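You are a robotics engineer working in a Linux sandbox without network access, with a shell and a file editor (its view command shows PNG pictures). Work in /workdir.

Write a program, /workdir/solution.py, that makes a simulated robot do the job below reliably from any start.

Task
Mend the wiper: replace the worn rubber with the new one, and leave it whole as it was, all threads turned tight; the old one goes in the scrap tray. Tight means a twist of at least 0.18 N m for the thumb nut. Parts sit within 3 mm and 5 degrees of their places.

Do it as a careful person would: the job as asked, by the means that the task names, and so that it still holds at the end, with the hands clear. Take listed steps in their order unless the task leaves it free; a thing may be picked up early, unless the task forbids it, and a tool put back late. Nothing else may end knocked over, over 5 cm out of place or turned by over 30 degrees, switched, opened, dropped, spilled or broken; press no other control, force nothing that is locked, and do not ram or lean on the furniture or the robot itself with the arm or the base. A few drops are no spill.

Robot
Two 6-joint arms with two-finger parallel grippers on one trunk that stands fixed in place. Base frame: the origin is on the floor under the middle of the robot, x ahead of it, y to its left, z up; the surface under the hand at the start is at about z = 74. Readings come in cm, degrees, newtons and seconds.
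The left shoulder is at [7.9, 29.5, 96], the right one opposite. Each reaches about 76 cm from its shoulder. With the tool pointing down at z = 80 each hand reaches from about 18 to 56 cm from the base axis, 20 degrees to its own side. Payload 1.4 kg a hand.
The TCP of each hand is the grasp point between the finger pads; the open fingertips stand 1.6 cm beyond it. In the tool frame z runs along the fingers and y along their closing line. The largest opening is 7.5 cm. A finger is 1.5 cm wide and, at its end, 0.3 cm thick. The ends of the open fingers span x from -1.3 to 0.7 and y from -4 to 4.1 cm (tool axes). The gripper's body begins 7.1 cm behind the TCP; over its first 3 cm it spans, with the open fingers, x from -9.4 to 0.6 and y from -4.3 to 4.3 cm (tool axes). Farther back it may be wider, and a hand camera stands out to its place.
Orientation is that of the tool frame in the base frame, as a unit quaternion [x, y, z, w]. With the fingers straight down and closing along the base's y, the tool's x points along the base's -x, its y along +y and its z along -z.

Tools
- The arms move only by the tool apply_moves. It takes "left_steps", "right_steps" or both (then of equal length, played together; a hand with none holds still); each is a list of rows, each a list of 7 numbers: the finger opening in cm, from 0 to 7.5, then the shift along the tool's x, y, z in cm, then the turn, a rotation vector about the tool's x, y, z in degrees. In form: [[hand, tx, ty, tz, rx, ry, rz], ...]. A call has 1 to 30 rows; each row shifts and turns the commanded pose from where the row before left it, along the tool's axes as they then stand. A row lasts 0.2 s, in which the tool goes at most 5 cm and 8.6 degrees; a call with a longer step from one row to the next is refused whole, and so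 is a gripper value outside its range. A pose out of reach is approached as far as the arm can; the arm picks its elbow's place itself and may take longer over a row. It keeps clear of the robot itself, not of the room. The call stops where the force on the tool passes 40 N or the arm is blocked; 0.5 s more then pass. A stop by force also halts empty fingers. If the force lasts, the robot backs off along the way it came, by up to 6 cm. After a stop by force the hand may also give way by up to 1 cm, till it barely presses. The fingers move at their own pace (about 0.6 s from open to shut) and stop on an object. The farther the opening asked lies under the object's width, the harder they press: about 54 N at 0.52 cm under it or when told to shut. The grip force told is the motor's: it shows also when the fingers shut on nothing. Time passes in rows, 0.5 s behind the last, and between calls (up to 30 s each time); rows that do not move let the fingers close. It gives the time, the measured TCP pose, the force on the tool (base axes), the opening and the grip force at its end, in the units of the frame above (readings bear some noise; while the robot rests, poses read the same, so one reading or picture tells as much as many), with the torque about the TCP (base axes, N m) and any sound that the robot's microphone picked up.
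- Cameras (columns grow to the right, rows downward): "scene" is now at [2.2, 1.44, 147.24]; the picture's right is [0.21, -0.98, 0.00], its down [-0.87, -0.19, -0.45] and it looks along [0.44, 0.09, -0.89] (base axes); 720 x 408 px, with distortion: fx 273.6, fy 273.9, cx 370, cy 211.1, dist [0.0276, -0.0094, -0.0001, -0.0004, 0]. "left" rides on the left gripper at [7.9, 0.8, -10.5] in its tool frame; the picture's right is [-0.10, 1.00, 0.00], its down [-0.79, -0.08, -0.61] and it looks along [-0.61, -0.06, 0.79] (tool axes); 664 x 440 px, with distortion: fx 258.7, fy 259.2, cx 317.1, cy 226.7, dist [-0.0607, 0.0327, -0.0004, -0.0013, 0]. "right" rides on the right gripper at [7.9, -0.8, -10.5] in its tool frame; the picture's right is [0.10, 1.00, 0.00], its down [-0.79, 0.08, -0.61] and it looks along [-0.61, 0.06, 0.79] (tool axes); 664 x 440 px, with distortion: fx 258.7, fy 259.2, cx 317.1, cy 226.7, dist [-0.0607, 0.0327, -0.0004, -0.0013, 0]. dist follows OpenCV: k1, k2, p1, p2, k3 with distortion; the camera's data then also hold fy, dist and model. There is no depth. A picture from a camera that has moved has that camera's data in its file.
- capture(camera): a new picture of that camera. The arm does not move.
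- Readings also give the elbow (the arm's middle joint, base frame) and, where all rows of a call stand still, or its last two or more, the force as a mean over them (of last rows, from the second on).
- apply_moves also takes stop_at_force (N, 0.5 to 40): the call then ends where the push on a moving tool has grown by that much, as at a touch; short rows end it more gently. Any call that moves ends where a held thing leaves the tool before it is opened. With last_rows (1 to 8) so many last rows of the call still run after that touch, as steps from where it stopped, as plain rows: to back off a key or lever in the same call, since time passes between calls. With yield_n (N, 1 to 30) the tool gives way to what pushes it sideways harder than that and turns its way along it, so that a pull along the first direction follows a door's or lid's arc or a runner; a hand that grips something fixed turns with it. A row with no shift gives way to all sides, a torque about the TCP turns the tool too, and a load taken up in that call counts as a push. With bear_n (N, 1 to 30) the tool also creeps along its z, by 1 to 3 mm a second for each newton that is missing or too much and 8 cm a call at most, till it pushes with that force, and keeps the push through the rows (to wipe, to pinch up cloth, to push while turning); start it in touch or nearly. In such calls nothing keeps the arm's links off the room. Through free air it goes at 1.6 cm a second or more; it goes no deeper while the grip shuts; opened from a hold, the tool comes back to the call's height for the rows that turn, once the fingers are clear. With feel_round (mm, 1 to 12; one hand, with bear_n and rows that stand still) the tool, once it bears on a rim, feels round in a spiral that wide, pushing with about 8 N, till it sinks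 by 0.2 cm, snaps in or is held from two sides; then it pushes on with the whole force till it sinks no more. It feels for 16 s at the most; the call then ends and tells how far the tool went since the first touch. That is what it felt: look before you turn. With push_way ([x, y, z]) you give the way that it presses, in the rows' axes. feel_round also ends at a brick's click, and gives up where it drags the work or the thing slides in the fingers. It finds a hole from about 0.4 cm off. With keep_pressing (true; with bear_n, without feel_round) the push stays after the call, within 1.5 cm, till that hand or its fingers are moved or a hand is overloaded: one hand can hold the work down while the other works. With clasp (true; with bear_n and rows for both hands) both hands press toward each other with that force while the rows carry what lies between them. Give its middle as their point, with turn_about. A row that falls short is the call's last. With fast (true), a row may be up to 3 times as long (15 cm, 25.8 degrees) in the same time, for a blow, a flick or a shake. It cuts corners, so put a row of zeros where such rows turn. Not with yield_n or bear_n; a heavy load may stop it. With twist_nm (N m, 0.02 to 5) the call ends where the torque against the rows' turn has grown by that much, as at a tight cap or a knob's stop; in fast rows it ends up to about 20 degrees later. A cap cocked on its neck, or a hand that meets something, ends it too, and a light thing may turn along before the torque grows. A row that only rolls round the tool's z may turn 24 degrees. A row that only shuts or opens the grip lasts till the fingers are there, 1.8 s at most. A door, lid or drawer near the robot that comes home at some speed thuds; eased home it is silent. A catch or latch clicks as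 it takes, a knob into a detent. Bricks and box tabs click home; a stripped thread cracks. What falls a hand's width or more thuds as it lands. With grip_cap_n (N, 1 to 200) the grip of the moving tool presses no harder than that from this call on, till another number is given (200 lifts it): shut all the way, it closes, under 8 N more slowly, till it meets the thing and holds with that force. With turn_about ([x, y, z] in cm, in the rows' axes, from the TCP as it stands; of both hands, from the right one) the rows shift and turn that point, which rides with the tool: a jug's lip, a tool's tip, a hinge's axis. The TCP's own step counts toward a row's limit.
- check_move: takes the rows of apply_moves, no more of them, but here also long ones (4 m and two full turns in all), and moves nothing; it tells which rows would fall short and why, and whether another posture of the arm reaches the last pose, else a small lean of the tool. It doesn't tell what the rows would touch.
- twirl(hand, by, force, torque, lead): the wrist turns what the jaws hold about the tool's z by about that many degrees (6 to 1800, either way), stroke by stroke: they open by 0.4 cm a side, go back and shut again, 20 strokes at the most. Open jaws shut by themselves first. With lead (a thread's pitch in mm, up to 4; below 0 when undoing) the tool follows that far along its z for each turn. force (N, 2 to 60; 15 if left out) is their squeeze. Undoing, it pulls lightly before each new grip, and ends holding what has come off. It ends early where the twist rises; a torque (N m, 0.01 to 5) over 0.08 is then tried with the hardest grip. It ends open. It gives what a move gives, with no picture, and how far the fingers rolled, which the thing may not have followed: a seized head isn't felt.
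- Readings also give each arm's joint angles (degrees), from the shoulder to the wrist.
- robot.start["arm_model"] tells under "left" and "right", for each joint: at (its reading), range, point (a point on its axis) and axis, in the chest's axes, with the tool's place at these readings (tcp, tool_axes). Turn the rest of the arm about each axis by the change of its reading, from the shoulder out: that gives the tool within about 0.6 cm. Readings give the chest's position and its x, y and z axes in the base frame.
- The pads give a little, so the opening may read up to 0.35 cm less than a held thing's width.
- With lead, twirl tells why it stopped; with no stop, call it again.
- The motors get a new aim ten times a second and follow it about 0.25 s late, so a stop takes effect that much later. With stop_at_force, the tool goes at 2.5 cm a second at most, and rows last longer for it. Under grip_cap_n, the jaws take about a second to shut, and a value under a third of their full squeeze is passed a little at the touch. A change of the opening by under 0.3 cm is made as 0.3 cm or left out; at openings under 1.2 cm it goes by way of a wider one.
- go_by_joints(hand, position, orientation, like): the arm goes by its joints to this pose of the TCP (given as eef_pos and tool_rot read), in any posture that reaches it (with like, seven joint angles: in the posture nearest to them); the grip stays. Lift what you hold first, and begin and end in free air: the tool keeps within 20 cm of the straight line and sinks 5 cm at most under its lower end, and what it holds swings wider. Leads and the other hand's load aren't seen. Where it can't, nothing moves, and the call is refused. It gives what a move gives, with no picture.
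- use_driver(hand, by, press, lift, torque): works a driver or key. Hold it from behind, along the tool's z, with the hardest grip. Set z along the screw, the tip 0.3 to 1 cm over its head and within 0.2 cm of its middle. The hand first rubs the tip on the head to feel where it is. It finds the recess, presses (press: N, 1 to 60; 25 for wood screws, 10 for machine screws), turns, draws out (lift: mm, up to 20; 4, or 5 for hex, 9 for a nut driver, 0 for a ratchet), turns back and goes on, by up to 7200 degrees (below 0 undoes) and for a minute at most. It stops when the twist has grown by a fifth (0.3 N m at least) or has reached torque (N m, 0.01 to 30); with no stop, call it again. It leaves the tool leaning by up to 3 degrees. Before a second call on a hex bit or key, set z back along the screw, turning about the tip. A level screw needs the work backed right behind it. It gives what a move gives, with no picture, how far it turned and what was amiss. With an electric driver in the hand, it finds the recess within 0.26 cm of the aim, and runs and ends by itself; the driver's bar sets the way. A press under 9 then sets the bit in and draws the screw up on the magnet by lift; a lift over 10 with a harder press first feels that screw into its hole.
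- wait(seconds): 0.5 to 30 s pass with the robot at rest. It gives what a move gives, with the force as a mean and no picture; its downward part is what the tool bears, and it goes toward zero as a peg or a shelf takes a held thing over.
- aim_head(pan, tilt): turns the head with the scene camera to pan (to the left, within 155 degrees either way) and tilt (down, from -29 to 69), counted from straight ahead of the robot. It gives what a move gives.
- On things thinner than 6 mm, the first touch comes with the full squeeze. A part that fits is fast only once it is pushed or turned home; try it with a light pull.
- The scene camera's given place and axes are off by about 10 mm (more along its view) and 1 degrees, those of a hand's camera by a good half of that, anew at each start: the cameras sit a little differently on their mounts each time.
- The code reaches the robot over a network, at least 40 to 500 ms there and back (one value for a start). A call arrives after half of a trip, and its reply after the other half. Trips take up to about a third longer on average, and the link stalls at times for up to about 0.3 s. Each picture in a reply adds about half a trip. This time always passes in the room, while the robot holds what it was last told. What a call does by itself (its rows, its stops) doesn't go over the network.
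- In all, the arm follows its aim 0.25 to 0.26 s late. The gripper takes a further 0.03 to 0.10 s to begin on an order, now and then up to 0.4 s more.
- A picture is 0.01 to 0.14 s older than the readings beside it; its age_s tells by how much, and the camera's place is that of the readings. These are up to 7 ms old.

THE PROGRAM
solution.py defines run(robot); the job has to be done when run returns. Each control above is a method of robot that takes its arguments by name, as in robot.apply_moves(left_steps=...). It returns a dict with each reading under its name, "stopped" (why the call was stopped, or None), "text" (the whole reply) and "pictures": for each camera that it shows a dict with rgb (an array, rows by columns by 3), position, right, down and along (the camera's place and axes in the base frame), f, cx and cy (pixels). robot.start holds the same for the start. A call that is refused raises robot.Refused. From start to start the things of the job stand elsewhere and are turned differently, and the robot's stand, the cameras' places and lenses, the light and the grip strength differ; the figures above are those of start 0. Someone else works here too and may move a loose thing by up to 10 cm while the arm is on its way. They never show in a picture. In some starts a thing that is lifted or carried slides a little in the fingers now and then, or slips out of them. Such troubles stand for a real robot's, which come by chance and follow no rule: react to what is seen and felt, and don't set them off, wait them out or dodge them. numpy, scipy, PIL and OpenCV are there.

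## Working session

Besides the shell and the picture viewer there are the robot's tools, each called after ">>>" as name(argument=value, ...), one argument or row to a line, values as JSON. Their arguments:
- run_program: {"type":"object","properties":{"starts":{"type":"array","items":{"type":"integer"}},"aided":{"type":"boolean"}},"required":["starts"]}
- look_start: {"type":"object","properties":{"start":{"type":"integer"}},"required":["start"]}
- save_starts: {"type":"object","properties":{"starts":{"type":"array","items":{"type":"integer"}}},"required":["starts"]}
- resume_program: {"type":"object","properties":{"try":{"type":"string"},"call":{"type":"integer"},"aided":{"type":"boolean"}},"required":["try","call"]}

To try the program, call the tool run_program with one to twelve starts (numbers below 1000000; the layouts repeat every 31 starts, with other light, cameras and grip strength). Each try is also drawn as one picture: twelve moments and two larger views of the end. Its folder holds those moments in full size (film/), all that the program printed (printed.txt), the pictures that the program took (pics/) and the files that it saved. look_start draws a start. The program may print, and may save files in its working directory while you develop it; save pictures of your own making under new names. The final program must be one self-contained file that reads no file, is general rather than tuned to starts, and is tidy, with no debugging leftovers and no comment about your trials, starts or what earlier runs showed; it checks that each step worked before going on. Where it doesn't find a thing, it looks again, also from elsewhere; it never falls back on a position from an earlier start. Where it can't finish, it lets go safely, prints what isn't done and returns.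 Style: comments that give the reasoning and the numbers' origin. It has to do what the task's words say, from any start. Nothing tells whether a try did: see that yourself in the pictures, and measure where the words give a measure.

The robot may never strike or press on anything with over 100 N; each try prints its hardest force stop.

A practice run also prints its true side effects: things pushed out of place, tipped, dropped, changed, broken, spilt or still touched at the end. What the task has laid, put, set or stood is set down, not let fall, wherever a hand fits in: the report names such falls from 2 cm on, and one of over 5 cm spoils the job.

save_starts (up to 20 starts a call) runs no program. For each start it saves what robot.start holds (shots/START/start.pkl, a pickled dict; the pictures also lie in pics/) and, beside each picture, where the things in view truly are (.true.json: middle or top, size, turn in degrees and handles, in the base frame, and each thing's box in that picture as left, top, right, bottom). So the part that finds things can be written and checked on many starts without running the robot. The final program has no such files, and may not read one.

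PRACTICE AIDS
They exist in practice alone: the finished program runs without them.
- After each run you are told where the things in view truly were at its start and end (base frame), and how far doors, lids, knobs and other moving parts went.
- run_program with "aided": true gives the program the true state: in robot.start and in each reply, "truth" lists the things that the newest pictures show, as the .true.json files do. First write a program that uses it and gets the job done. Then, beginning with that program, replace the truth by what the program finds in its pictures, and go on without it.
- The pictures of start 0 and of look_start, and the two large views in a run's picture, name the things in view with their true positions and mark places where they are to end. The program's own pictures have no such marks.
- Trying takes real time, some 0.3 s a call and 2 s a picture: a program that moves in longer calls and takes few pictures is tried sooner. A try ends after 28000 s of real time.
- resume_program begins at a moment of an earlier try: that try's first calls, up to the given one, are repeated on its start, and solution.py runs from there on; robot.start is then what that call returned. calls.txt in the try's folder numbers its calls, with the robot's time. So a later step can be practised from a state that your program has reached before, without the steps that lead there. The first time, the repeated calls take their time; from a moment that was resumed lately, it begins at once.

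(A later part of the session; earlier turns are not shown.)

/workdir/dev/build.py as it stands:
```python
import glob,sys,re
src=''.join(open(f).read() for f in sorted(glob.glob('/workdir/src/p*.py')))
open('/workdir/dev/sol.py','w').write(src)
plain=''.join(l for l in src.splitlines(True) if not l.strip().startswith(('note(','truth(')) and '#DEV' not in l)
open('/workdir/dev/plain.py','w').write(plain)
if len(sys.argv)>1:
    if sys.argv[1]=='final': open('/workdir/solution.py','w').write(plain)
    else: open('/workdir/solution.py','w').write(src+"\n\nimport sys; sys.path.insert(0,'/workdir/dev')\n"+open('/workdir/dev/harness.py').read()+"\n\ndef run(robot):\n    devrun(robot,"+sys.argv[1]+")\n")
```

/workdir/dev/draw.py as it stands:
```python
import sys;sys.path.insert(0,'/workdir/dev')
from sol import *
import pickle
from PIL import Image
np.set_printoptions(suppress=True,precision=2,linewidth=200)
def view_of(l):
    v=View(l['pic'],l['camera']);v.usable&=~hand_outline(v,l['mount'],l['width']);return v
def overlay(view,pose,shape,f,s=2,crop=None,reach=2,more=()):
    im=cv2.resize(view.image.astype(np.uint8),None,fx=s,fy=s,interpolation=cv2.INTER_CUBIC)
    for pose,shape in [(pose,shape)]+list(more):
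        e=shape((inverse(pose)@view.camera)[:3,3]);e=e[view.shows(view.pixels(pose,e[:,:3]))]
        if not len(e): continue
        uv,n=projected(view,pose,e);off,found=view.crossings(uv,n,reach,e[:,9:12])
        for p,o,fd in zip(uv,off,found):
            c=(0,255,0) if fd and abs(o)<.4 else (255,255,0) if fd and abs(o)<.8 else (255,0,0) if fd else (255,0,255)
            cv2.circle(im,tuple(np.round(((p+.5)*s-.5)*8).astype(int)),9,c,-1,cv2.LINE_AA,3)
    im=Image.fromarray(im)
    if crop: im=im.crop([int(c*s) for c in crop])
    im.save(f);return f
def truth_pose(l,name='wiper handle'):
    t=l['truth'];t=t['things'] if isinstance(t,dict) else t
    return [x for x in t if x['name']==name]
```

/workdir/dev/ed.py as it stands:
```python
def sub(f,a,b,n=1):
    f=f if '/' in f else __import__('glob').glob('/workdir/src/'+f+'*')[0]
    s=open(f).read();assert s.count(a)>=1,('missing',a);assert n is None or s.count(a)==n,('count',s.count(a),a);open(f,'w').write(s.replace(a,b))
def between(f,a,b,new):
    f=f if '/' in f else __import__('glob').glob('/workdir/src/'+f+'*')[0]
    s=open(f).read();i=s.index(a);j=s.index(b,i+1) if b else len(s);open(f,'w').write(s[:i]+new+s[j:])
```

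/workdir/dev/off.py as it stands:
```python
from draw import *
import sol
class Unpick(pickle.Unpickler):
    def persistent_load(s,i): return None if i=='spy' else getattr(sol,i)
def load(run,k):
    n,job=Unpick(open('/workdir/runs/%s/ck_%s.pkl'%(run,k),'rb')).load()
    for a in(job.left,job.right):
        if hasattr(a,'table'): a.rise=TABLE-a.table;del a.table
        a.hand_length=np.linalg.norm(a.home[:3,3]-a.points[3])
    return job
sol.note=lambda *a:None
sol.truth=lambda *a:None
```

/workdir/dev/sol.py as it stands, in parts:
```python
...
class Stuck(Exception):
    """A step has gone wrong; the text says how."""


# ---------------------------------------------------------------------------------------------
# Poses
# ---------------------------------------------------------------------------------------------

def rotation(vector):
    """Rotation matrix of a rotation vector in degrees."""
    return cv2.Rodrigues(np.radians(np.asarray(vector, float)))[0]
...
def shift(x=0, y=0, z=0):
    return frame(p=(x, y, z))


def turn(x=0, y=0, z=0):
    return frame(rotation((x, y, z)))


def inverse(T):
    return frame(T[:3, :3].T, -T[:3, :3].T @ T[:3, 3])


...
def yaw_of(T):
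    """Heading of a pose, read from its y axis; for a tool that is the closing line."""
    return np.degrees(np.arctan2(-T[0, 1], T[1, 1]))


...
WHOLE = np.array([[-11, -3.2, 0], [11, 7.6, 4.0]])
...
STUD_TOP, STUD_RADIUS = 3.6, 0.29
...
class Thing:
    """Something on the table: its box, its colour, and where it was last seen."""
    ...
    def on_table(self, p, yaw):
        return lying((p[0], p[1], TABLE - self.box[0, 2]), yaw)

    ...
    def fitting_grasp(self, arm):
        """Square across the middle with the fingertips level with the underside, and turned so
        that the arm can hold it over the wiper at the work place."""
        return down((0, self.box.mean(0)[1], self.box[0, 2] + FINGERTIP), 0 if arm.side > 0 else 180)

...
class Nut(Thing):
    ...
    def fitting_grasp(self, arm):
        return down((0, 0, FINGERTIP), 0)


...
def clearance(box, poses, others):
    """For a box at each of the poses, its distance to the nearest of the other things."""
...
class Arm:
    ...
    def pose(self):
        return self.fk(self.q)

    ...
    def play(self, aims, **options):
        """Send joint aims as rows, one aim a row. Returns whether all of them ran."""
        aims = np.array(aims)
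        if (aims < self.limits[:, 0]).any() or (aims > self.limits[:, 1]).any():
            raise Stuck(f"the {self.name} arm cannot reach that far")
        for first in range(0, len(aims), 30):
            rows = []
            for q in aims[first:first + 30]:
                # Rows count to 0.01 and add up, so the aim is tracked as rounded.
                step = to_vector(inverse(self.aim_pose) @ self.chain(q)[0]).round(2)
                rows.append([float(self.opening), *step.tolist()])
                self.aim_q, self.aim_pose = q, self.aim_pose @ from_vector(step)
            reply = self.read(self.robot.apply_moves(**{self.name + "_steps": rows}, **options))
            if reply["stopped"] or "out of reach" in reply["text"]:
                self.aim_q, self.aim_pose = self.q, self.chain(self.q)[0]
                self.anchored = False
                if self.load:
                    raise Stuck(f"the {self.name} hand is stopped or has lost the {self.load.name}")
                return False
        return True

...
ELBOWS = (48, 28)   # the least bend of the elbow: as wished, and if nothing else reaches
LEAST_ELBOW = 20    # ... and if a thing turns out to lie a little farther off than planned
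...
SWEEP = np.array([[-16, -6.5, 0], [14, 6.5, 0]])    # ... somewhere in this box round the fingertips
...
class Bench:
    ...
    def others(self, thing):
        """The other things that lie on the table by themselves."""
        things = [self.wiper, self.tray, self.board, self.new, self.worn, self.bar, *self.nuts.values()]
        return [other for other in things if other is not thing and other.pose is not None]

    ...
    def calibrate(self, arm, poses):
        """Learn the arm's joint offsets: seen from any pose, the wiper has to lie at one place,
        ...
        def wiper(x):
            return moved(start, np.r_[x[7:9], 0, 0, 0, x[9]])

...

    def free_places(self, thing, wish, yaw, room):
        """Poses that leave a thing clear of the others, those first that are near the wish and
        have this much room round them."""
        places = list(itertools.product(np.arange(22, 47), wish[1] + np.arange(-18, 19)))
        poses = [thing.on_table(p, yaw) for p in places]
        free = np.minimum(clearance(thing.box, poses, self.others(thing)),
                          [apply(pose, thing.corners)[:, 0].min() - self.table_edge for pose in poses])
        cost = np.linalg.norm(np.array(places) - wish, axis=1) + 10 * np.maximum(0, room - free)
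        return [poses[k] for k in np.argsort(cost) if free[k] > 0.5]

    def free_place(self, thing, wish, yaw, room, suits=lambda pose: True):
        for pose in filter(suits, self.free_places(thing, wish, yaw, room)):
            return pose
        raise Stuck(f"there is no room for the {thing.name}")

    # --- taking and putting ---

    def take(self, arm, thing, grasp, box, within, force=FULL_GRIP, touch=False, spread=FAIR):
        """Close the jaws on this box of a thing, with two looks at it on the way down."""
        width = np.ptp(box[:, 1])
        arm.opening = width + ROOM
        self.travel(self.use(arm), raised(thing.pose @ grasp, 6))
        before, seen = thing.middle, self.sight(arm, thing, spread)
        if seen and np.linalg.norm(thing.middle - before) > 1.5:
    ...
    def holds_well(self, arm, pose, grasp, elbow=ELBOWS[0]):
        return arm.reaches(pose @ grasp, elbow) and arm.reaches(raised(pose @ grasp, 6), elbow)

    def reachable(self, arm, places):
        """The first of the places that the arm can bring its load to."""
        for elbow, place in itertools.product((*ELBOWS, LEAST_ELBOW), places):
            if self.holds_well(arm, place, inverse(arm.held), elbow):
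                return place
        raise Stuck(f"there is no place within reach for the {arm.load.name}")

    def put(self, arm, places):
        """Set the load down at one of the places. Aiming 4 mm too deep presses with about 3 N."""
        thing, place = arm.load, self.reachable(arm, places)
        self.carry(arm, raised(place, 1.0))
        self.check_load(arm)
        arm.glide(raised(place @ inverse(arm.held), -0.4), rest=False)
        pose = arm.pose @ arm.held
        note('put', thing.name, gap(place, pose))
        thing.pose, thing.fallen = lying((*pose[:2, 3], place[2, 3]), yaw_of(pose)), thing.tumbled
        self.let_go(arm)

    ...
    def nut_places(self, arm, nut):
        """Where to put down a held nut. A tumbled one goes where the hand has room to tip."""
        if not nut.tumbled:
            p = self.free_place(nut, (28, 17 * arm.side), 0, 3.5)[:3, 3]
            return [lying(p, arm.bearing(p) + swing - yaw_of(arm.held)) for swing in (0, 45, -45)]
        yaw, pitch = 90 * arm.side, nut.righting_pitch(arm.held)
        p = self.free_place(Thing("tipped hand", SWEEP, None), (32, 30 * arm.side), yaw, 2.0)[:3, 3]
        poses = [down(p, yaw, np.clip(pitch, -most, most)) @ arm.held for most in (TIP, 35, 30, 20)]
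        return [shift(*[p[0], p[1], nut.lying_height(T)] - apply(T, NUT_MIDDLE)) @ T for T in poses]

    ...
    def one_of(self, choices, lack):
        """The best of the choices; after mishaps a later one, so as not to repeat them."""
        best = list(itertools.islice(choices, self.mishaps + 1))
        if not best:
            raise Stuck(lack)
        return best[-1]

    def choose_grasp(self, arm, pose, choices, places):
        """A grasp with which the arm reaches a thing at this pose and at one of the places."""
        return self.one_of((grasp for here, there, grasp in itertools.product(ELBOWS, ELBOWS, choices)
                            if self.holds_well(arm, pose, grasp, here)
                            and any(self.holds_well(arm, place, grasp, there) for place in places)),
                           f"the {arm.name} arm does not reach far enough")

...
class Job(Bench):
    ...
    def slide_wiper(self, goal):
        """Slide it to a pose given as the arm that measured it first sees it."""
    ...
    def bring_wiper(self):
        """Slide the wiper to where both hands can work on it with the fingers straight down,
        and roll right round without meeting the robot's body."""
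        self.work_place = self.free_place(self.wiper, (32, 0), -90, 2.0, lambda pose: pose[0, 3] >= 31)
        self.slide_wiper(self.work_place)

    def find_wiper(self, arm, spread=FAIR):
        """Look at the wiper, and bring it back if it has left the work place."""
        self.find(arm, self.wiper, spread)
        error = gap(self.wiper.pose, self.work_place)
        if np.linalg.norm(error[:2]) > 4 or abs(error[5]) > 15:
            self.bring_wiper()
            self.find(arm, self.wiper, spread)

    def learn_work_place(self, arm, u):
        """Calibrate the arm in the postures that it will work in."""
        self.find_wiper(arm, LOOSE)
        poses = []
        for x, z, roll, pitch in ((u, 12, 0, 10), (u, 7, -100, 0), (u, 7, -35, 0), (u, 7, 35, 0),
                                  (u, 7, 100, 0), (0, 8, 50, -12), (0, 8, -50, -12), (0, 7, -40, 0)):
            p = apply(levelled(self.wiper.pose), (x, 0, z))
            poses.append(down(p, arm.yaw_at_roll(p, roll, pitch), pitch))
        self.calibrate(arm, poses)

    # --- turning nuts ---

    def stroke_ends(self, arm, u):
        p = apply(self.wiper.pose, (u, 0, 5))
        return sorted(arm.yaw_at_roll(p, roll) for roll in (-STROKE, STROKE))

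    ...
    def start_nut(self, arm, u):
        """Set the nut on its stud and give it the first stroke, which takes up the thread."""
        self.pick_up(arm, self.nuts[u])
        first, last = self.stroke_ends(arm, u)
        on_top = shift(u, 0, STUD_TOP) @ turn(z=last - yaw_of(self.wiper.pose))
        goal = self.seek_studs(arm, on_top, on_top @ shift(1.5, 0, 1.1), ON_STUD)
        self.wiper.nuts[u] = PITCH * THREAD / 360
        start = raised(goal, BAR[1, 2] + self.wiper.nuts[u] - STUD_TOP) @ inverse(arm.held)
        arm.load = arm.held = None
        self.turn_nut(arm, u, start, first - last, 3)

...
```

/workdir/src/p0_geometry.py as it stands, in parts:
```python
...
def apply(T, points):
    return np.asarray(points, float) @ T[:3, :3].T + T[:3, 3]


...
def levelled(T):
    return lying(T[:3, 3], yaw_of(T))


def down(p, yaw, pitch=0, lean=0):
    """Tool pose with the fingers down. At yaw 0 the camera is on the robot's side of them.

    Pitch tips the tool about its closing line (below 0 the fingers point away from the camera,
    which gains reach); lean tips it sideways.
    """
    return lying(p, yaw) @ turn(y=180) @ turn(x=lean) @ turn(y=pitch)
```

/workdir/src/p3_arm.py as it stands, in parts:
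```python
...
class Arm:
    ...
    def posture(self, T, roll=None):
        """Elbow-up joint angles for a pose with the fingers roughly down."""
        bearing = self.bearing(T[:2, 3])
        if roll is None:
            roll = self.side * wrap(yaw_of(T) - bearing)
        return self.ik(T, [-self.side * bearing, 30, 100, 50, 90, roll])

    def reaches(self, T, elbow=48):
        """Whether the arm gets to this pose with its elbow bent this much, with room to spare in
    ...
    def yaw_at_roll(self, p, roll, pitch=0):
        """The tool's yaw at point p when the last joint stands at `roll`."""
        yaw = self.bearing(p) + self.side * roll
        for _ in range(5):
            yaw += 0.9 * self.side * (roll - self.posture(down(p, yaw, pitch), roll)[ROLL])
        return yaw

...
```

```bash
cd /workdir; cut -c1-230 runs/064_start1022/notes.txt; cd dev; cat > /tmp/a.py <<'E'
import sys; sys.path.insert(0,'/workdir/dev')
from off import *
job=load('064_start1022',3);a=job.right
print(a.limits)
for u,arm in((6,job.right),(-6,job.left)):
  for x, z, roll, pitch in ((u, 12, 0, 10), (u, 7, -100, 0), (u, 7, -35, 0), (u, 7, 35, 0),(u, 7, 100, 0), (0, 8, 50, -12), (0, 8, -50, -12), (0, 7, -40, 0)):
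    p = apply(levelled(job.wiper.pose), (x, 0, z));T=down(p, arm.yaw_at_roll(p, roll, pitch), pitch)
    print(arm.name,p,arm.posture(T),arm.reaches(T))
E
python3 /tmp/a.py
```

```text
0|0 == 0 find the things
3|3 mount [0.97]
6|8 mount [1.]
8|10 survey wiper 0.57 [49.25 12.  ] -132
8|10 survey scrap tray 0.93 [52.   32.75] -174
8|10 survey new rubber 0.91 [ 52.5  -14.75] -60
8|10 survey board 0.78 [ 48.25 -15.5 ] -12
8|10 == 1 look at the wiper
11|18 sight wiper [ 2.41  0.1   0.13 -2.84 -1.45  0.14] 0.92 152
14|21 sight wiper [ 0.05  0.4   0.25  0.01 -0.14  0.26] 0.95 156
17|25 sight wiper [-0.06 -0.21  0.1  -0.17 -0.22 -0.14] 0.90 123
20|28 sight wiper [ 0.06  0.17  0.02 -0.02 -0.27  0.22] 0.92 151
20|28 cal [-0.   -0.02  0.37  2.25  1.93 -0.42 -0.04 -1.21  1.88  0.23] [0.06 0.09 0.04 0.09 0.17 0.14]
20|28 head error [1.21 1.99 0.  ]
20|28 == 2 bring the wiper near
22|30 sight wiper [ 0.17  0.01 -0.12 -0.13 -0.07 -0.01] 0.88 145
22|30 slid [-18.62  -4.98   0.12   0.1    0.11  41.61]
   T; wiper [53.5, 11.3, 75.8] y-132 t0; new r [54.5, -14.7, 75.0] y-56 t0; scrap [54.1, 35.1, 75.1] y-84 t0; spare [51.8, -15.5, 74.3] y-100 t0
22|30 slide left [   0.55    5.65    2.81   -0.   -160.     -0.  ]
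24|35 sight wiper [-0.18 -0.23  0.2  -0.05 -0.02 -0.39] 0.90 87
26|38 sight wiper [ 0.08 -0.09  0.17 -0.24  0.19  0.1 ] 0.87 73
31|46 took wiper 4.19 [-0.    0.06  0.24 -0.19  0.11 -0.1 ]
37|58 sight wiper [ 0.27  0.29 -0.24 -0.07  0.03 -0.02] 0.92 134
37|58 slid [-0.8  -0.72 -0.21  0.07 -0.03  2.06]
   T; wiper [36.7, 9.0, 75.8] y-92 t0; new r [54.5, -14.7, 75.0] y-56 t0; spare [51.8, -15.5, 74.3] y-100 t0; scrap [54.1, 35.1, 75.1] y-84 t0
37|58 == 3 take off the right nut
41|66 sight wiper [ 0.41 -0.69  0.07 -0.21  0.93 -1.01] 0.93 123
41|66 TROUBLE Stuck('the right arm cannot reach that far') play:888 < ease:931 < move:939 < travel:1133 < calibrate:1278 < learn_work_place:1673 < take_off_nut:1786 < <lambda>:1556
44|69 sight wiper [ 0.22 -0.22  0.09 -0.13 -0.03 -0.37] 0.93 121
44|69 TROUBLE Stuck('the right arm cannot reach that far') play:888 < ease:931 < move:939 < travel:1133 < calibrate:1278 < learn_work_place:1673 < take_off_nut:1786 < <lambda>:1556
47|72 sight wiper [ 0.01  0.02 -0.01  0.06  0.22  0.07] 0.92 120
47|72 TROUBLE Stuck('the right arm cannot reach that far') play:888 < ease:931 < move:939 < travel:1133 < calibrate:1278 < learn_work_place:1673 < take_off_nut:1786 < <lambda>:1556
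50|74 sight wiper [ 0.01 -0.    0.01  0.02 -0.09 -0.04] 0.93 122
50|74 TROUBLE Stuck('the right arm cannot reach that far') play:888 < ease:931 < move:939 < travel:1133 < calibrate:1278 < learn_work_place:1673 < take_off_nut:1786 < <lambda>:1556
53|77 sight wiper [-0.01 -0.02  0.02 -0.05 -0.06  0.01] 0.89 117
53|77 TROUBLE Stuck('the right arm cannot reach that far') play:888 < ease:931 < move:939 < travel:1133 < calibrate:1278 < learn_work_place:1673 < take_off_nut:1786 < <lambda>:1556
56|79 sight wiper [-0.    0.02 -0.    0.08  0.1   0.  ] 0.95 124
56|79 TROUBLE Stuck('the right arm cannot reach that far') play:888 < ease:931 < move:939 < travel:1133 < calibrate:1278 < learn_work_place:1673 < take_off_nut:1786 < <lambda>:1556
56|79 GAVE UP
58|85 == end 3
[[-148.  173.]
 [ -88.  118.]
 [   2.  175.]
 [ -88.   88.]
 [   2.  178.]
 [-118.  118.]]
right [32.59  3.72 86.21] [51.73 67.71 29.02 93.26 90.    0.  ] False
right [32.59  3.72 81.21] [  57.53   40.6    88.53   50.86   90.   -100.  ] True
right [32.59  3.72 81.21] [ 55.1   50.63  70.46  58.9   90.   -35.  ] True
right [32.59  3.72 81.21] [48.36 50.61 70.49 58.89 90.   35.  ] True
right [32.59  3.72 81.21] [ 45.94  40.59  88.56  50.85  90.   100.  ] True
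right [32.8   9.72 82.21] [55.18 52.14 64.17 56.   99.25 50.  ] True
right [32.8   9.72 82.21] [ 56.75  52.17  64.13  56.02  80.75 -50.  ] True
right [32.8   9.72 81.21] [ 59.35  65.62  41.92  72.45  90.   -40.  ] False
left [33.02 15.72 86.21] [27.95 31.25 94.11 62.05 88.15  0.  ] True
left [33.02 15.72 81.21] [  35.97   17.44  125.08   34.89   88.07 -100.  ] True
left [33.02 15.72 81.21] [ 32.63  25.68 112.88  38.86  88.07 -35.  ] True
left [33.02 15.72 81.21] [ 23.17  25.76 112.75  38.9   88.07  35.  ] True
left [33.02 15.72 81.21] [ 19.69  17.56 124.91  34.94  88.07 100.  ] True
left [32.8   9.72 82.21] [ 35.99  22.22 114.04  33.41  97.26  50.  ] True
left [32.8   9.72 82.21] [ 38.21  22.22 114.03  33.54  78.77 -50.  ] True
left [32.8   9.72 81.21] [ 41.96  30.75 104.79  41.87  88.07 -40.  ] True
```

View /workdir/runs/064_start1022/film.png

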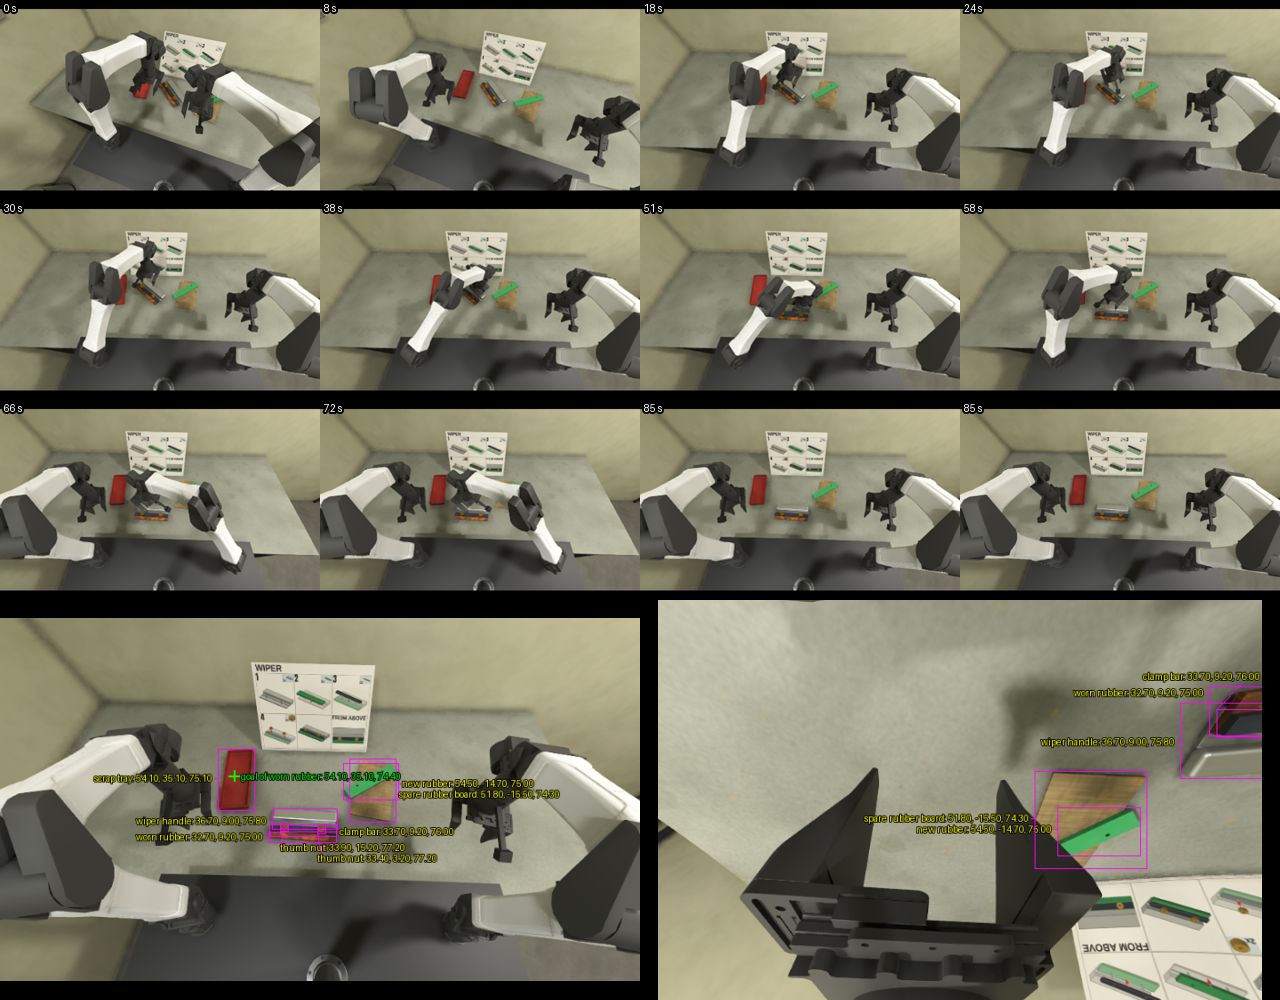

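```bash
cd /workdir/dev; cat > /tmp/e3.py <<'E'
import sys; sys.path.insert(0,'/workdir/dev')
from ed import *
between('p4','''    def free_places(''','''    # --- taking and putting''','''    def free_places(self, thing, wish, yaw, room, least=0.5):
        """Poses that leave at least this much between a thing and the others, those first that
        are near the wish and have that much room."""
        places = list(itertools.product(np.arange(22, 47), wish[1] + np.arange(-18, 19)))
        poses = [thing.on_table(p, yaw) for p in places]
        free = np.minimum(clearance(thing.box, poses, self.others(thing)),
                          [apply(pose, thing.corners)[:, 0].min() - self.table_edge for pose in poses])
        cost = np.linalg.norm(np.array(places) - wish, axis=1) + 10 * np.maximum(0, room - free)
        return [poses[k] for k in np.argsort(cost) if free[k] > least]

''')
sub('p4','''            p = self.free_place(nut, (28, 17 * arm.side), 0, 3.5)[:3, 3]
''','''            p = first(self.free_places(nut, (28, 17 * arm.side), 0, 3.5), lack)[:3, 3]
''')
sub('p4','''        p = self.free_place(Thing("tipped hand", SWEEP, None), (32, 30 * arm.side), yaw, 2.0)[:3, 3]
''','''        hand = Thing("tipped hand", SWEEP, None)
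        p = first(self.free_places(hand, (32, 30 * arm.side), yaw, 2.0), lack)[:3, 3]
''')
sub('p4','''        if not nut.tumbled:
            p = first''','''        lack = "there is no room for a nut"
        if not nut.tumbled:
            p = first''')
between('p4','''        for elbow, place in itertools.product((*ELBOWS''','''    def put(''','''        return first((place for elbow, place in itertools.product((*ELBOWS, LEAST_ELBOW), places)
                      if self.holds_well(arm, place, inverse(arm.held), elbow)),
                     f"there is no place within reach for the {arm.load.name}")

''')
between('p4','''        best = list(itertools.islice(choices, self.mishaps + 1))''','''    def choose_grasp''','''        return first(list(itertools.islice(choices, self.mishaps + 1))[::-1], lack)

''')
sub('p0','''    """A step has gone wrong; the text says how."""
''','''    """A step has gone wrong; the text says how."""


def first(choices, lack):
    """The first of the choices; `lack` says what is wrong if there is none."""
    for choice in choices:
        return choice
    raise Stuck(lack)
''')
between('p5','''        """Slide the wiper to where both hands can work''','''    def find_wiper''','''        """Slide the wiper to where both hands can work on it with the fingers straight down, with
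        3 cm of reach to spare, and roll right round without meeting the robot's body. The other
        things' places are known only to 2 cm, so it takes an overlap of more to rule a place out."""
        def suits(pose):
            return pose[0, 3] >= 31 and \\
                all(self.holds_well(arm, pose, self.new.fitting_grasp(arm), 58) for arm in self.arms)

        self.work_place = first(filter(suits, self.free_places(self.wiper, (32, 0), -90, 2.0, -2.0)),
                                "there is no room to work on the wiper")
        self.slide_wiper(self.work_place)

''')
sub('p5','''        self.calibrate(arm, poses)

    # --- turning''','''        self.calibrate(arm, [T for T in poses if arm.reaches(T, ELBOWS[1])])

    # --- turning''')
sub('p5','''        first, last = self.stroke_ends(arm, u)
        on_top = shift(u, 0, STUD_TOP) @ turn(z=last - yaw_of(self.wiper.pose))''','''        end, begin = self.stroke_ends(arm, u)
        on_top = shift(u, 0, STUD_TOP) @ turn(z=begin - yaw_of(self.wiper.pose))''')
sub('p5','start, first - last, 3)','start, end - begin, 3)')
sub('p3','''        for first in range(0, len(aims), 30):
            rows = []
            for q in aims[first:first + 30]:''','''        for k in range(0, len(aims), 30):
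            rows = []
            for q in aims[k:k + 30]:''')
E
python3 /tmp/e3.py; python3 build.py None; python3 lint.py plain.py; grep -n "first" sol.py | grep -v '"""' | head -20; cat > /tmp/a.py <<'E'
import sys; sys.path.insert(0,'/workdir/dev')
from off import *
import glob,os
for r in sorted(glob.glob('/workdir/runs/062_*')+glob.glob('/workdir/runs/064*')):
    job=load(os.path.basename(r),2);job.slide_wiper=lambda p:None
    job.bring_wiper();print(r[-10:],job.work_place[:2,3],clearance(WHOLE,[job.work_place],job.others(job.wiper)),job.table_edge)
E
python3 /tmp/a.py
```

```text
undefined set()
no attr set()
unused ['run']
long []
23:def first(choices, lack):
350:    # The camera may sit 5 mm off, which is many pixels: first try shifts all round.
1388:        return first((place for elbow, place in itertools.product((*ELBOWS, LEAST_ELBOW), places)
1415:            p = first(self.free_places(nut, (28, 17 * arm.side), 0, 3.5), lack)[:3, 3]
1419:        p = first(self.free_places(hand, (32, 30 * arm.side), yaw, 2.0), lack)[:3, 3]
1429:        return first(list(itertools.islice(choices, self.mishaps + 1))[::-1], lack)
1552:        self.first_place = self.work_place = self.measurer = None
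1641:        self.first_place = self.wiper.pose
1659:        self.work_place = first(filter(suits, self.free_places(self.wiper, (32, 0), -90, 2.0, -2.0)),
1862:        A first landing well off the holes feels how high the tips are. The others spiral out
1946:        self.slide_wiper(self.first_place)
62_start10 [32.  0.] [4.62] 19.69078702005811
62_start13 [32.  0.] [8.49] 17.776235688999222
62_start18 [32.  0.] [12.7] 22.619882085135586
62_start19 [32.  0.] [6.38] 19.88577774647746
62_start21 [32.  0.] [3.93] 22.580326282354314
62_start24 [32.  2.] [2.25] 18.48498291166804
62_start26 [32.  0.] [7.56] 20.255019612809924
62_start27 [32.  0.] [5.82] 18.567917435135016
62_start28 [32.  0.] [4.01] 19.956731257946686
62_start29 [32.  0.] [11.72] 23.967378348631712
62_start30 [31.  7.] [2.11] 18.58785771097515
062_start6 [32.  0.] [4.75] 19.202732485797213
_start1022 [32.  7.] [0.25] 19.208106464077602
```

>>> run_program(
  starts=[1022,1023,1024,1025,1026,1027,1028,1030,1031,1032,1033,1034],
  aided=true,
)

```text
start 1022: the program ran to its end; ended at 1166 s after 658 calls; force stops 0; side effects: none; picture: runs/065_start1022/film.png
truly, at the start (base frame, cm): wiper handle middle [53.5, 11.3, 75.8], turned -132.0 degrees; new rubber middle [54.5, -14.7, 75.0], turned -56.0 degrees; clamp bar middle [51.3, 13.3, 76.0], turned -132.0 degrees; thumb nut middle [55.3, 17.8, 77.2], turned -132.0 degrees; thumb nut middle [47.3, 8.9, 77.2], turned -132.0 degrees; worn rubber middle [50.6, 13.9, 75.0], turned -132.0 degrees; scrap top [54.1, 35.1, 74.4], turned -84.0 degrees; scrap tray middle [54.1, 35.1, 75.1], turned -84.0 degrees; spare rubber board middle [51.8, -15.5, 74.3], turned -100.0 degrees
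truly, at the end (base frame, cm): wiper handle middle [53.3, 11.0, 75.8], turned -132.0 degrees; new rubber middle [50.4, 13.7, 75.0], turned -132.0 degrees; clamp bar middle [51.0, 12.9, 76.0], turned -132.0 degrees; thumb nut middle [55.0, 17.5, 77.2], turned 169.0 degrees; thumb nut middle [47.0, 8.5, 77.2], turned -159.0 degrees; worn rubber middle [54.3, 35.4, 74.8], turned 6.0 degrees; scrap top [54.1, 35.1, 74.4], turned -84.0 degrees; scrap tray middle [54.1, 35.1, 75.1], turned -84.0 degrees; spare rubber board middle [51.8, -15.6, 74.3], turned -100.0 degrees

start 1023: the program ran to its end; ended at 1166 s after 673 calls; force stops 0; side effects: none; picture: runs/065_start1023/film.png
truly, at the start (base frame, cm): wiper handle middle [46.7, 8.8, 75.8], turned -35.0 degrees; new rubber middle [50.8, -11.7, 75.0], turned -27.0 degrees; clamp bar middle [45.0, 6.4, 76.0], turned -35.0 degrees; thumb nut middle [40.1, 9.9, 77.2], turned -35.0 degrees; thumb nut middle [49.9, 2.9, 77.2], turned -35.0 degrees; worn rubber middle [44.4, 5.6, 75.0], turned -35.0 degrees; scrap top [54.4, 27.3, 74.4], turned -87.0 degrees; scrap tray middle [54.4, 27.3, 75.1], turned -87.0 degrees; spare rubber board middle [54.5, -17.5, 74.3], turned -90.0 degrees
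truly, at the end (base frame, cm): wiper handle middle [46.7, 8.4, 75.8], turned -38.0 degrees; new rubber middle [44.3, 5.4, 75.0], turned -38.0 degrees; clamp bar middle [44.9, 6.0, 76.0], turned -38.0 degrees; thumb nut middle [40.2, 9.7, 77.2], turned -32.0 degrees; thumb nut middle [49.7, 2.4, 77.2], turned -26.0 degrees; worn rubber middle [54.6, 27.1, 74.8], turned 3.0 degrees; scrap top [54.4, 27.4, 74.4], turned -87.0 degrees; scrap tray middle [54.4, 27.4, 75.1], turned -87.0 degrees; spare rubber board middle [54.5, -17.5, 74.3], turned -90.0 degrees

start 1024: the program ran to its end; ended at 1210 s after 689 calls; force stops 0; side effects: none; picture: runs/065_start1024/film.png
truly, at the start (base frame, cm): wiper handle middle [48.3, 5.7, 75.8], turned -80.0 degrees; new rubber middle [50.3, -21.5, 75.0], turned -43.0 degrees; clamp bar middle [45.3, 5.2, 76.0], turned -80.0 degrees; thumb nut middle [44.3, 11.2, 77.2], turned -80.0 degrees; thumb nut middle [46.3, -0.7, 77.2], turned -80.0 degrees; worn rubber middle [44.4, 5.1, 75.0], turned -80.0 degrees; scrap top [53.6, 27.9, 74.4], turned -95.0 degrees; scrap tray middle [53.6, 27.9, 75.1], turned -95.0 degrees; spare rubber board middle [54.5, -25.0, 74.3], turned -89.0 degrees
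truly, at the end (base frame, cm): wiper handle middle [47.9, 5.4, 75.8], turned -83.0 degrees; new rubber middle [44.0, 5.0, 75.0], turned -83.0 degrees; clamp bar middle [45.0, 5.0, 76.0], turned -83.0 degrees; thumb nut middle [44.2, 11.0, 77.2], turned -68.0 degrees; thumb nut middle [45.7, -0.9, 77.2], turned -70.0 degrees; worn rubber middle [53.8, 27.9, 74.8], turned -5.0 degrees; scrap top [53.6, 27.9, 74.4], turned -95.0 degrees; scrap tray middle [53.6, 27.9, 75.1], turned -95.0 degrees; spare rubber board middle [54.5, -25.0, 74.3], turned -89.0 degrees

start 1025: the program ran to its end; ended at 1270 s after 729 calls; force stops 0; side effects: none; picture: runs/065_start1025/film.png
truly, at the start (base frame, cm): wiper handle middle [47.6, -0.7, 75.8], turned -126.0 degrees; new rubber middle [50.8, -28.1, 75.0], turned -131.0 degrees; clamp bar middle [45.1, 1.0, 76.0], turned -126.0 degrees; thumb nut middle [48.6, 5.9, 77.2], turned -126.0 degrees; thumb nut middle [41.6, -3.9, 77.2], turned -126.0 degrees; worn rubber middle [44.4, 1.6, 75.0], turned -126.0 degrees; scrap top [53.3, 23.4, 74.4], turned -78.0 degrees; scrap tray middle [53.3, 23.4, 75.1], turned -78.0 degrees; spare rubber board middle [53.0, -24.0, 74.3], turned -92.0 degrees
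truly, at the end (base frame, cm): wiper handle middle [46.7, -0.3, 75.8], turned -125.0 degrees; new rubber middle [43.5, 2.0, 75.0], turned -124.0 degrees; clamp bar middle [44.1, 1.4, 76.0], turned -125.0 degrees; thumb nut middle [47.6, 6.4, 77.2], turned -134.0 degrees; thumb nut middle [40.8, -3.5, 77.2], turned -144.0 degrees; worn rubber middle [53.3, 23.4, 74.8], turned 11.0 degrees; scrap top [53.2, 23.4, 74.4], turned -78.0 degrees; scrap tray middle [53.2, 23.4, 75.1], turned -78.0 degrees; spare rubber board middle [53.0, -24.0, 74.3], turned -92.0 degrees

start 1026: the program ran to its end; ended at 1240 s after 693 calls; force stops 0; side effects: none; picture: runs/065_start1026/film.png
truly, at the start (base frame, cm): wiper handle middle [41.7, -9.3, 75.8], turned -52.0 degrees; new rubber middle [50.1, -38.6, 75.0], turned 51.0 degrees; clamp bar middle [39.3, -11.1, 76.0], turned -52.0 degrees; thumb nut middle [35.6, -6.4, 77.2], turned -52.0 degrees; thumb nut middle [43.0, -15.8, 77.2], turned -52.0 degrees; worn rubber middle [38.6, -11.7, 75.0], turned -52.0 degrees; scrap top [51.4, 15.1, 74.4], turned -90.0 degrees; spare rubber board middle [52.3, -33.4, 74.3], turned -90.0 degrees; scrap tray middle [51.4, 15.1, 75.1], turned -90.0 degrees
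truly, at the end (base frame, cm): wiper handle middle [41.3, -9.1, 75.8], turned -53.0 degrees; new rubber middle [38.1, -11.4, 75.0], turned -53.0 degrees; clamp bar middle [38.9, -11.0, 76.0], turned -53.0 degrees; thumb nut middle [35.3, -6.1, 77.2], turned -49.0 degrees; thumb nut middle [42.5, -15.7, 77.2], turned -51.0 degrees; worn rubber middle [51.5, 15.1, 74.8], turned 0.0 degrees; scrap top [51.3, 15.1, 74.4], turned -90.0 degrees; spare rubber board middle [52.3, -33.4, 74.3], turned -90.0 degrees; scrap tray middle [51.3, 15.1, 75.1], turned -90.0 degrees

start 1027: the program ran to its end; ended at 1328 s after 638 calls; force stops 0; side effects: none; picture: runs/065_start1027/film.png
truly, at the start (base frame, cm): wiper handle middle [42.8, -4.0, 75.8], turned -123.0 degrees; new rubber middle [50.3, -29.3, 75.0], turned -85.0 degrees; clamp bar middle [40.2, -2.4, 76.0], turned -123.0 degrees; thumb nut middle [43.5, 2.7, 77.2], turned -123.0 degrees; thumb nut middle [37.0, -7.5, 77.2], turned -123.0 degrees; worn rubber middle [39.4, -1.9, 75.0], turned -123.0 degrees; scrap top [51.8, 19.4, 74.4], turned -87.0 degrees; scrap tray middle [51.8, 19.4, 75.1], turned -87.0 degrees; spare rubber board middle [54.5, -32.5, 74.3], turned -90.0 degrees
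truly, at the end (base frame, cm): wiper handle middle [42.9, -3.6, 75.8], turned -121.0 degrees; new rubber middle [39.6, -1.5, 75.0], turned -121.0 degrees; clamp bar middle [40.3, -2.1, 76.0], turned -121.0 degrees; thumb nut middle [43.4, 3.1, 77.2], turned -117.0 degrees; thumb nut middle [37.2, -7.1, 77.2], turned -120.0 degrees; worn rubber middle [52.0, 19.4, 74.8], turned 3.0 degrees; scrap top [51.8, 19.4, 74.4], turned -87.0 degrees; spare rubber board middle [54.5, -32.5, 74.3], turned -90.0 degrees; scrap tray middle [51.8, 19.4, 75.1], turned -87.0 degrees

start 1028: the program ran to its end; ended at 1154 s after 680 calls; force stops 0; side effects: none; picture: runs/065_start1028/film.png
truly, at the start (base frame, cm): wiper handle middle [37.7, -0.5, 75.8], turned -57.0 degrees; new rubber middle [51.2, -34.7, 75.0], turned 122.0 degrees; clamp bar middle [35.2, -2.1, 76.0], turned -57.0 degrees; thumb nut middle [31.9, 2.9, 77.2], turned -57.0 degrees; thumb nut middle [38.5, -7.1, 77.2], turned -57.0 degrees; worn rubber middle [34.4, -2.6, 75.0], turned -57.0 degrees; scrap top [54.2, 21.6, 74.4], turned -103.0 degrees; spare rubber board middle [50.4, -30.8, 74.3], turned -88.0 degrees; scrap tray middle [54.2, 21.6, 75.1], turned -103.0 degrees
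truly, at the end (base frame, cm): wiper handle middle [37.5, -0.4, 75.8], turned -60.0 degrees; new rubber middle [34.1, -2.3, 75.0], turned -60.0 degrees; clamp bar middle [34.9, -2.0, 76.0], turned -60.0 degrees; thumb nut middle [31.9, 3.3, 77.2], turned -56.0 degrees; thumb nut middle [37.9, -7.1, 77.2], turned -56.0 degrees; worn rubber middle [54.3, 21.5, 74.8], turned -13.0 degrees; scrap top [54.2, 21.6, 74.4], turned -103.0 degrees; spare rubber board middle [50.4, -30.8, 74.3], turned -88.0 degrees; scrap tray middle [54.2, 21.6, 75.1], turned -103.0 degrees

start 1030: the program ran to its end; ended at 1103 s after 674 calls; force stops 0; side effects: none; picture: runs/065_start1030/film.png
truly, at the start (base frame, cm): wiper handle middle [41.1, 0.9, 75.8], turned -116.0 degrees; new rubber middle [48.2, -29.7, 75.0], turned 23.0 degrees; clamp bar middle [38.4, 2.2, 76.0], turned -116.0 degrees; thumb nut middle [41.0, 7.6, 77.2], turned -116.0 degrees; thumb nut middle [35.8, -3.2, 77.2], turned -116.0 degrees; worn rubber middle [37.5, 2.6, 75.0], turned -116.0 degrees; scrap top [51.3, 21.2, 74.4], turned -88.0 degrees; scrap tray middle [51.3, 21.2, 75.1], turned -88.0 degrees; spare rubber board middle [53.3, -29.8, 74.3], turned -111.0 degrees
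truly, at the end (base frame, cm): wiper handle middle [40.8, 0.6, 75.8], turned -115.0 degrees; new rubber middle [37.2, 2.3, 75.0], turned -114.0 degrees; clamp bar middle [38.0, 1.8, 76.0], turned -115.0 degrees; thumb nut middle [40.5, 7.3, 77.2], turned -110.0 degrees; thumb nut middle [35.5, -3.6, 77.2], turned -101.0 degrees; worn rubber middle [51.5, 21.1, 74.8], turned 2.0 degrees; scrap top [51.3, 21.2, 74.4], turned -88.0 degrees; spare rubber board middle [53.3, -29.9, 74.3], turned -111.0 degrees; scrap tray middle [51.3, 21.2, 75.1], turned -88.0 degrees

start 1031: the program ran to its end; ended at 1135 s after 698 calls; force stops 0; side effects: none; picture: runs/065_start1031/film.png
truly, at the start (base frame, cm): wiper handle middle [42.0, 5.6, 75.8], turned -72.0 degrees; new rubber middle [55.9, -20.7, 75.0], turned -113.0 degrees; clamp bar middle [39.1, 4.7, 76.0], turned -72.0 degrees; thumb nut middle [37.3, 10.4, 77.2], turned -72.0 degrees; thumb nut middle [40.9, -1.0, 77.2], turned -72.0 degrees; worn rubber middle [38.2, 4.4, 75.0], turned -72.0 degrees; scrap top [53.1, 31.1, 74.4], turned -84.0 degrees; scrap tray middle [53.1, 31.1, 75.1], turned -84.0 degrees; spare rubber board middle [52.0, -22.1, 74.3], turned -85.0 degrees
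truly, at the end (base frame, cm): wiper handle middle [42.1, 4.7, 75.8], turned -75.0 degrees; new rubber middle [38.4, 3.8, 75.0], turned -75.0 degrees; clamp bar middle [39.2, 3.8, 76.0], turned -75.0 degrees; thumb nut middle [37.7, 9.7, 77.2], turned -79.0 degrees; thumb nut middle [40.8, -1.9, 77.2], turned -89.0 degrees; worn rubber middle [53.4, 31.2, 74.8], turned 6.0 degrees; scrap top [53.1, 31.1, 74.4], turned -84.0 degrees; scrap tray middle [53.1, 31.1, 75.1], turned -84.0 degrees; spare rubber board middle [52.0, -22.1, 74.3], turned -85.0 degrees

start 1032: the program ran to its end; ended at 1044 s after 640 calls; force stops 0; side effects: none; picture: runs/065_start1032/film.png
truly, at the start (base frame, cm): wiper handle middle [41.0, -15.2, 75.8], turned -121.0 degrees; new rubber middle [51.0, -32.0, 75.0], turned 178.0 degrees; clamp bar middle [38.4, -13.6, 76.0], turned -121.0 degrees; thumb nut middle [41.5, -8.5, 77.2], turned -121.0 degrees; thumb nut middle [35.3, -18.7, 77.2], turned -121.0 degrees; worn rubber middle [37.6, -13.1, 75.0], turned -121.0 degrees; scrap top [53.5, 13.0, 74.4], turned -81.0 degrees; spare rubber board middle [53.1, -38.0, 74.3], turned -91.0 degrees; scrap tray middle [53.5, 13.0, 75.1], turned -81.0 degrees
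truly, at the end (base frame, cm): wiper handle middle [41.1, -14.7, 75.8], turned -120.0 degrees; new rubber middle [37.7, -12.6, 75.0], turned -120.0 degrees; clamp bar middle [38.4, -13.2, 76.0], turned -121.0 degrees; thumb nut middle [41.5, -8.0, 77.2], turned -110.0 degrees; thumb nut middle [35.4, -18.3, 77.2], turned -119.0 degrees; worn rubber middle [53.3, 12.9, 74.8], turned 9.0 degrees; scrap top [53.6, 12.9, 74.4], turned -81.0 degrees; spare rubber board middle [53.1, -38.0, 74.3], turned -91.0 degrees; scrap tray middle [53.6, 12.9, 75.1], turned -81.0 degrees

start 1033: the program ran to its end; ended at 1217 s after 682 calls; force stops 0; side effects: none; picture: runs/065_start1033/film.png
truly, at the start (base frame, cm): wiper handle middle [40.7, -1.1, 75.8], turned -90.0 degrees; new rubber middle [51.9, -28.2, 75.0], turned -125.0 degrees; clamp bar middle [37.7, -1.1, 76.0], turned -90.0 degrees; thumb nut middle [37.7, 4.9, 77.2], turned -90.0 degrees; thumb nut middle [37.7, -7.1, 77.2], turned -90.0 degrees; worn rubber middle [36.7, -1.1, 75.0], turned -90.0 degrees; scrap top [53.3, 24.6, 74.4], turned -79.0 degrees; spare rubber board middle [52.0, -22.3, 74.3], turned -94.0 degrees; scrap tray middle [53.3, 24.6, 75.1], turned -79.0 degrees
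truly, at the end (base frame, cm): wiper handle middle [40.1, -0.8, 75.8], turned -90.0 degrees; new rubber middle [36.2, -0.7, 75.0], turned -90.0 degrees; clamp bar middle [37.1, -0.9, 76.0], turned -90.0 degrees; thumb nut middle [37.1, 5.2, 77.2], turned -100.0 degrees; thumb nut middle [37.2, -6.8, 77.2], turned -99.0 degrees; worn rubber middle [53.3, 24.6, 74.8], turned 11.0 degrees; scrap top [53.4, 24.6, 74.4], turned -79.0 degrees; spare rubber board middle [52.0, -22.3, 74.3], turned -94.0 degrees; scrap tray middle [53.4, 24.6, 75.1], turned -79.0 degrees

start 1034: the program ran to its end; ended at 1099 s after 659 calls; force stops 0; side effects: none; picture: runs/065_start1034/film.png
truly, at the start (base frame, cm): wiper handle middle [48.4, 2.5, 75.8], turned -65.0 degrees; new rubber middle [61.4, -28.2, 75.0], turned -32.0 degrees; clamp bar middle [45.7, 1.2, 76.0], turned -65.0 degrees; thumb nut middle [43.1, 6.7, 77.2], turned -65.0 degrees; thumb nut middle [48.2, -4.2, 77.2], turned -65.0 degrees; worn rubber middle [44.8, 0.8, 75.0], turned -65.0 degrees; scrap top [56.1, 27.5, 74.4], turned -81.0 degrees; scrap tray middle [56.1, 27.5, 75.1], turned -81.0 degrees; spare rubber board middle [58.2, -27.7, 74.3], turned -72.0 degrees
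truly, at the end (base frame, cm): wiper handle middle [48.0, 2.2, 75.8], turned -67.0 degrees; new rubber middle [44.3, 0.8, 75.0], turned -67.0 degrees; clamp bar middle [45.3, 1.0, 76.0], turned -67.0 degrees; thumb nut middle [42.9, 6.6, 77.2], turned -58.0 degrees; thumb nut middle [47.6, -4.5, 77.2], turned -65.0 degrees; worn rubber middle [55.7, 27.6, 74.8], turned 9.0 degrees; scrap top [56.1, 27.5, 74.4], turned -81.0 degrees; scrap tray middle [56.1, 27.5, 75.1], turned -81.0 degrees; spare rubber board middle [58.2, -27.7, 74.3], turned -72.0 degrees
```

```bash
cd /workdir; grep -E 'TROUBLE|DROPPED|GAVE|FAILED|   >' runs/065_*/notes.txt | cut -c1-200; for r in 1022 1024 1031 1032; do echo $r; grep -E 'twists' -A1 runs/065_start$r/notes.txt | grep -E 'twists|   T' | cut -c1-260; done
```

```text
1022
474|855 twists [0.04 0.07 0.04 0.04 0.02 0.1  0.04 0.04 0.1  0.04 0.07 0.12 0.21 0.3  0.35 0.43] most 872 w 2.31
   T; wiper [35.8, 6.7, 75.8] y-93 t0; thumb [25.4, 17.6, 74.7] y-148 t0; thumb [32.5, 0.8, 77.2] y-111 t0
593|1069 twists [0.05 0.08 0.06 0.06 0.04 0.03 0.04 0.03 0.05 0.1  0.14 0.11 0.38 0.44] most 880 w 2.33
   T; wiper [35.6, 6.7, 75.8] y-93 t0; thumb [32.8, 12.8, 77.2] y-139 t0; thumb [32.3, 0.9, 77.2] y-111 t0
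616|1101 twists [0.25 0.29 0.51 0.39] most 344 w 2.48
638|1131 twists [0.2  0.18 0.26 0.14 0.05 0.29 0.38 0.44] most 328 w 2.31
1024
506|893 twists [0.03 0.05 0.06 0.01 0.04 0.05 0.06 0.06 0.06 0.07 0.06 0.14 0.28 0.41 0.43] most 876 w 2.32
   T; wiper [37.0, 0.9, 75.8] y-90 t0; thumb [29.0, 17.0, 74.7] y-98 t0; thumb [34.1, -5.1, 77.2] y-68 t0
620|1105 twists [0.05 0.05 0.06 0.05 0.07 0.06 0.06 0.08 0.05 0.04 0.09 0.07 0.29 0.41 0.43] most 876 w 2.32
   T; wiper [36.7, 1.0, 75.8] y-90 t0; thumb [33.6, 6.9, 77.2] y-63 t0; thumb [33.7, -5.1, 77.2] y-68 t0
645|1138 twists [ 0.25  0.3   0.28  0.27  0.12 -0.01  0.24  0.42  0.38] most 324 w 2.32
666|1171 twists [0.28 0.29 0.36 0.44] most 344 w 2.48
1031
522|857 twists [0.06 0.06 0.03 0.04 0.05 0.06 0.09 0.07 0.05 0.08 0.07 0.03 0.13 0.31 0.47 0.48] most 860 w 2.31
   T; wiper [37.4, 0.6, 75.8] y-92 t0; thumb [30.7, 16.7, 74.7] y-99 t0; thumb [34.1, -5.3, 77.2] y-89 t0
639|1054 twists [0.06 0.08 0.05 0.04 0.03 0.07 0.08 0.01 0.04 0.1  0.1  0.16 0.26 0.09 0.17 0.21 0.3  0.34 0.42] most 860 w 2.31
   T; wiper [37.0, 0.7, 75.8] y-92 t0; thumb [34.2, 6.8, 77.2] y-79 t0; thumb [33.9, -5.2, 77.2] y-89 t0
658|1078 twists [0.22 0.18 0.29 0.34 0.44] most 340 w 2.41
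678|1104 twists [0.13 0.26 0.27 0.37 0.48] most 340 w 2.41
1032
474|780 twists [0.06 0.06 0.06 0.08 0.04 0.04 0.04 0.04 0.09 0.13 0.09 0.14 0.28 0.39 0.41] most 876 w 2.32
   T; wiper [34.6, -6.5, 75.8] y-91 t0; thumb [27.9, 16.6, 74.7] y-98 t0; thumb [31.5, -12.4, 77.2] y-78 t0
578|959 twists [0.05 0.07 0.05 0.06 0.07 0.06 0.02 0.04 0.05 0.05 0.08 0.14 0.2  0.27 0.34 0.42] most 872 w 2.32
   T; wiper [34.4, -6.4, 75.8] y-90 t0; thumb [31.4, -0.3, 77.2] y-75 t0; thumb [31.4, -12.3, 77.2] y-77 t0
601|986 twists [ 0.16  0.2   0.25  0.27  0.13  0.07 -0.02  0.33  0.45] most 324 w 2.30
618|1009 twists [0.33 0.34] most 352 w 2.47
```

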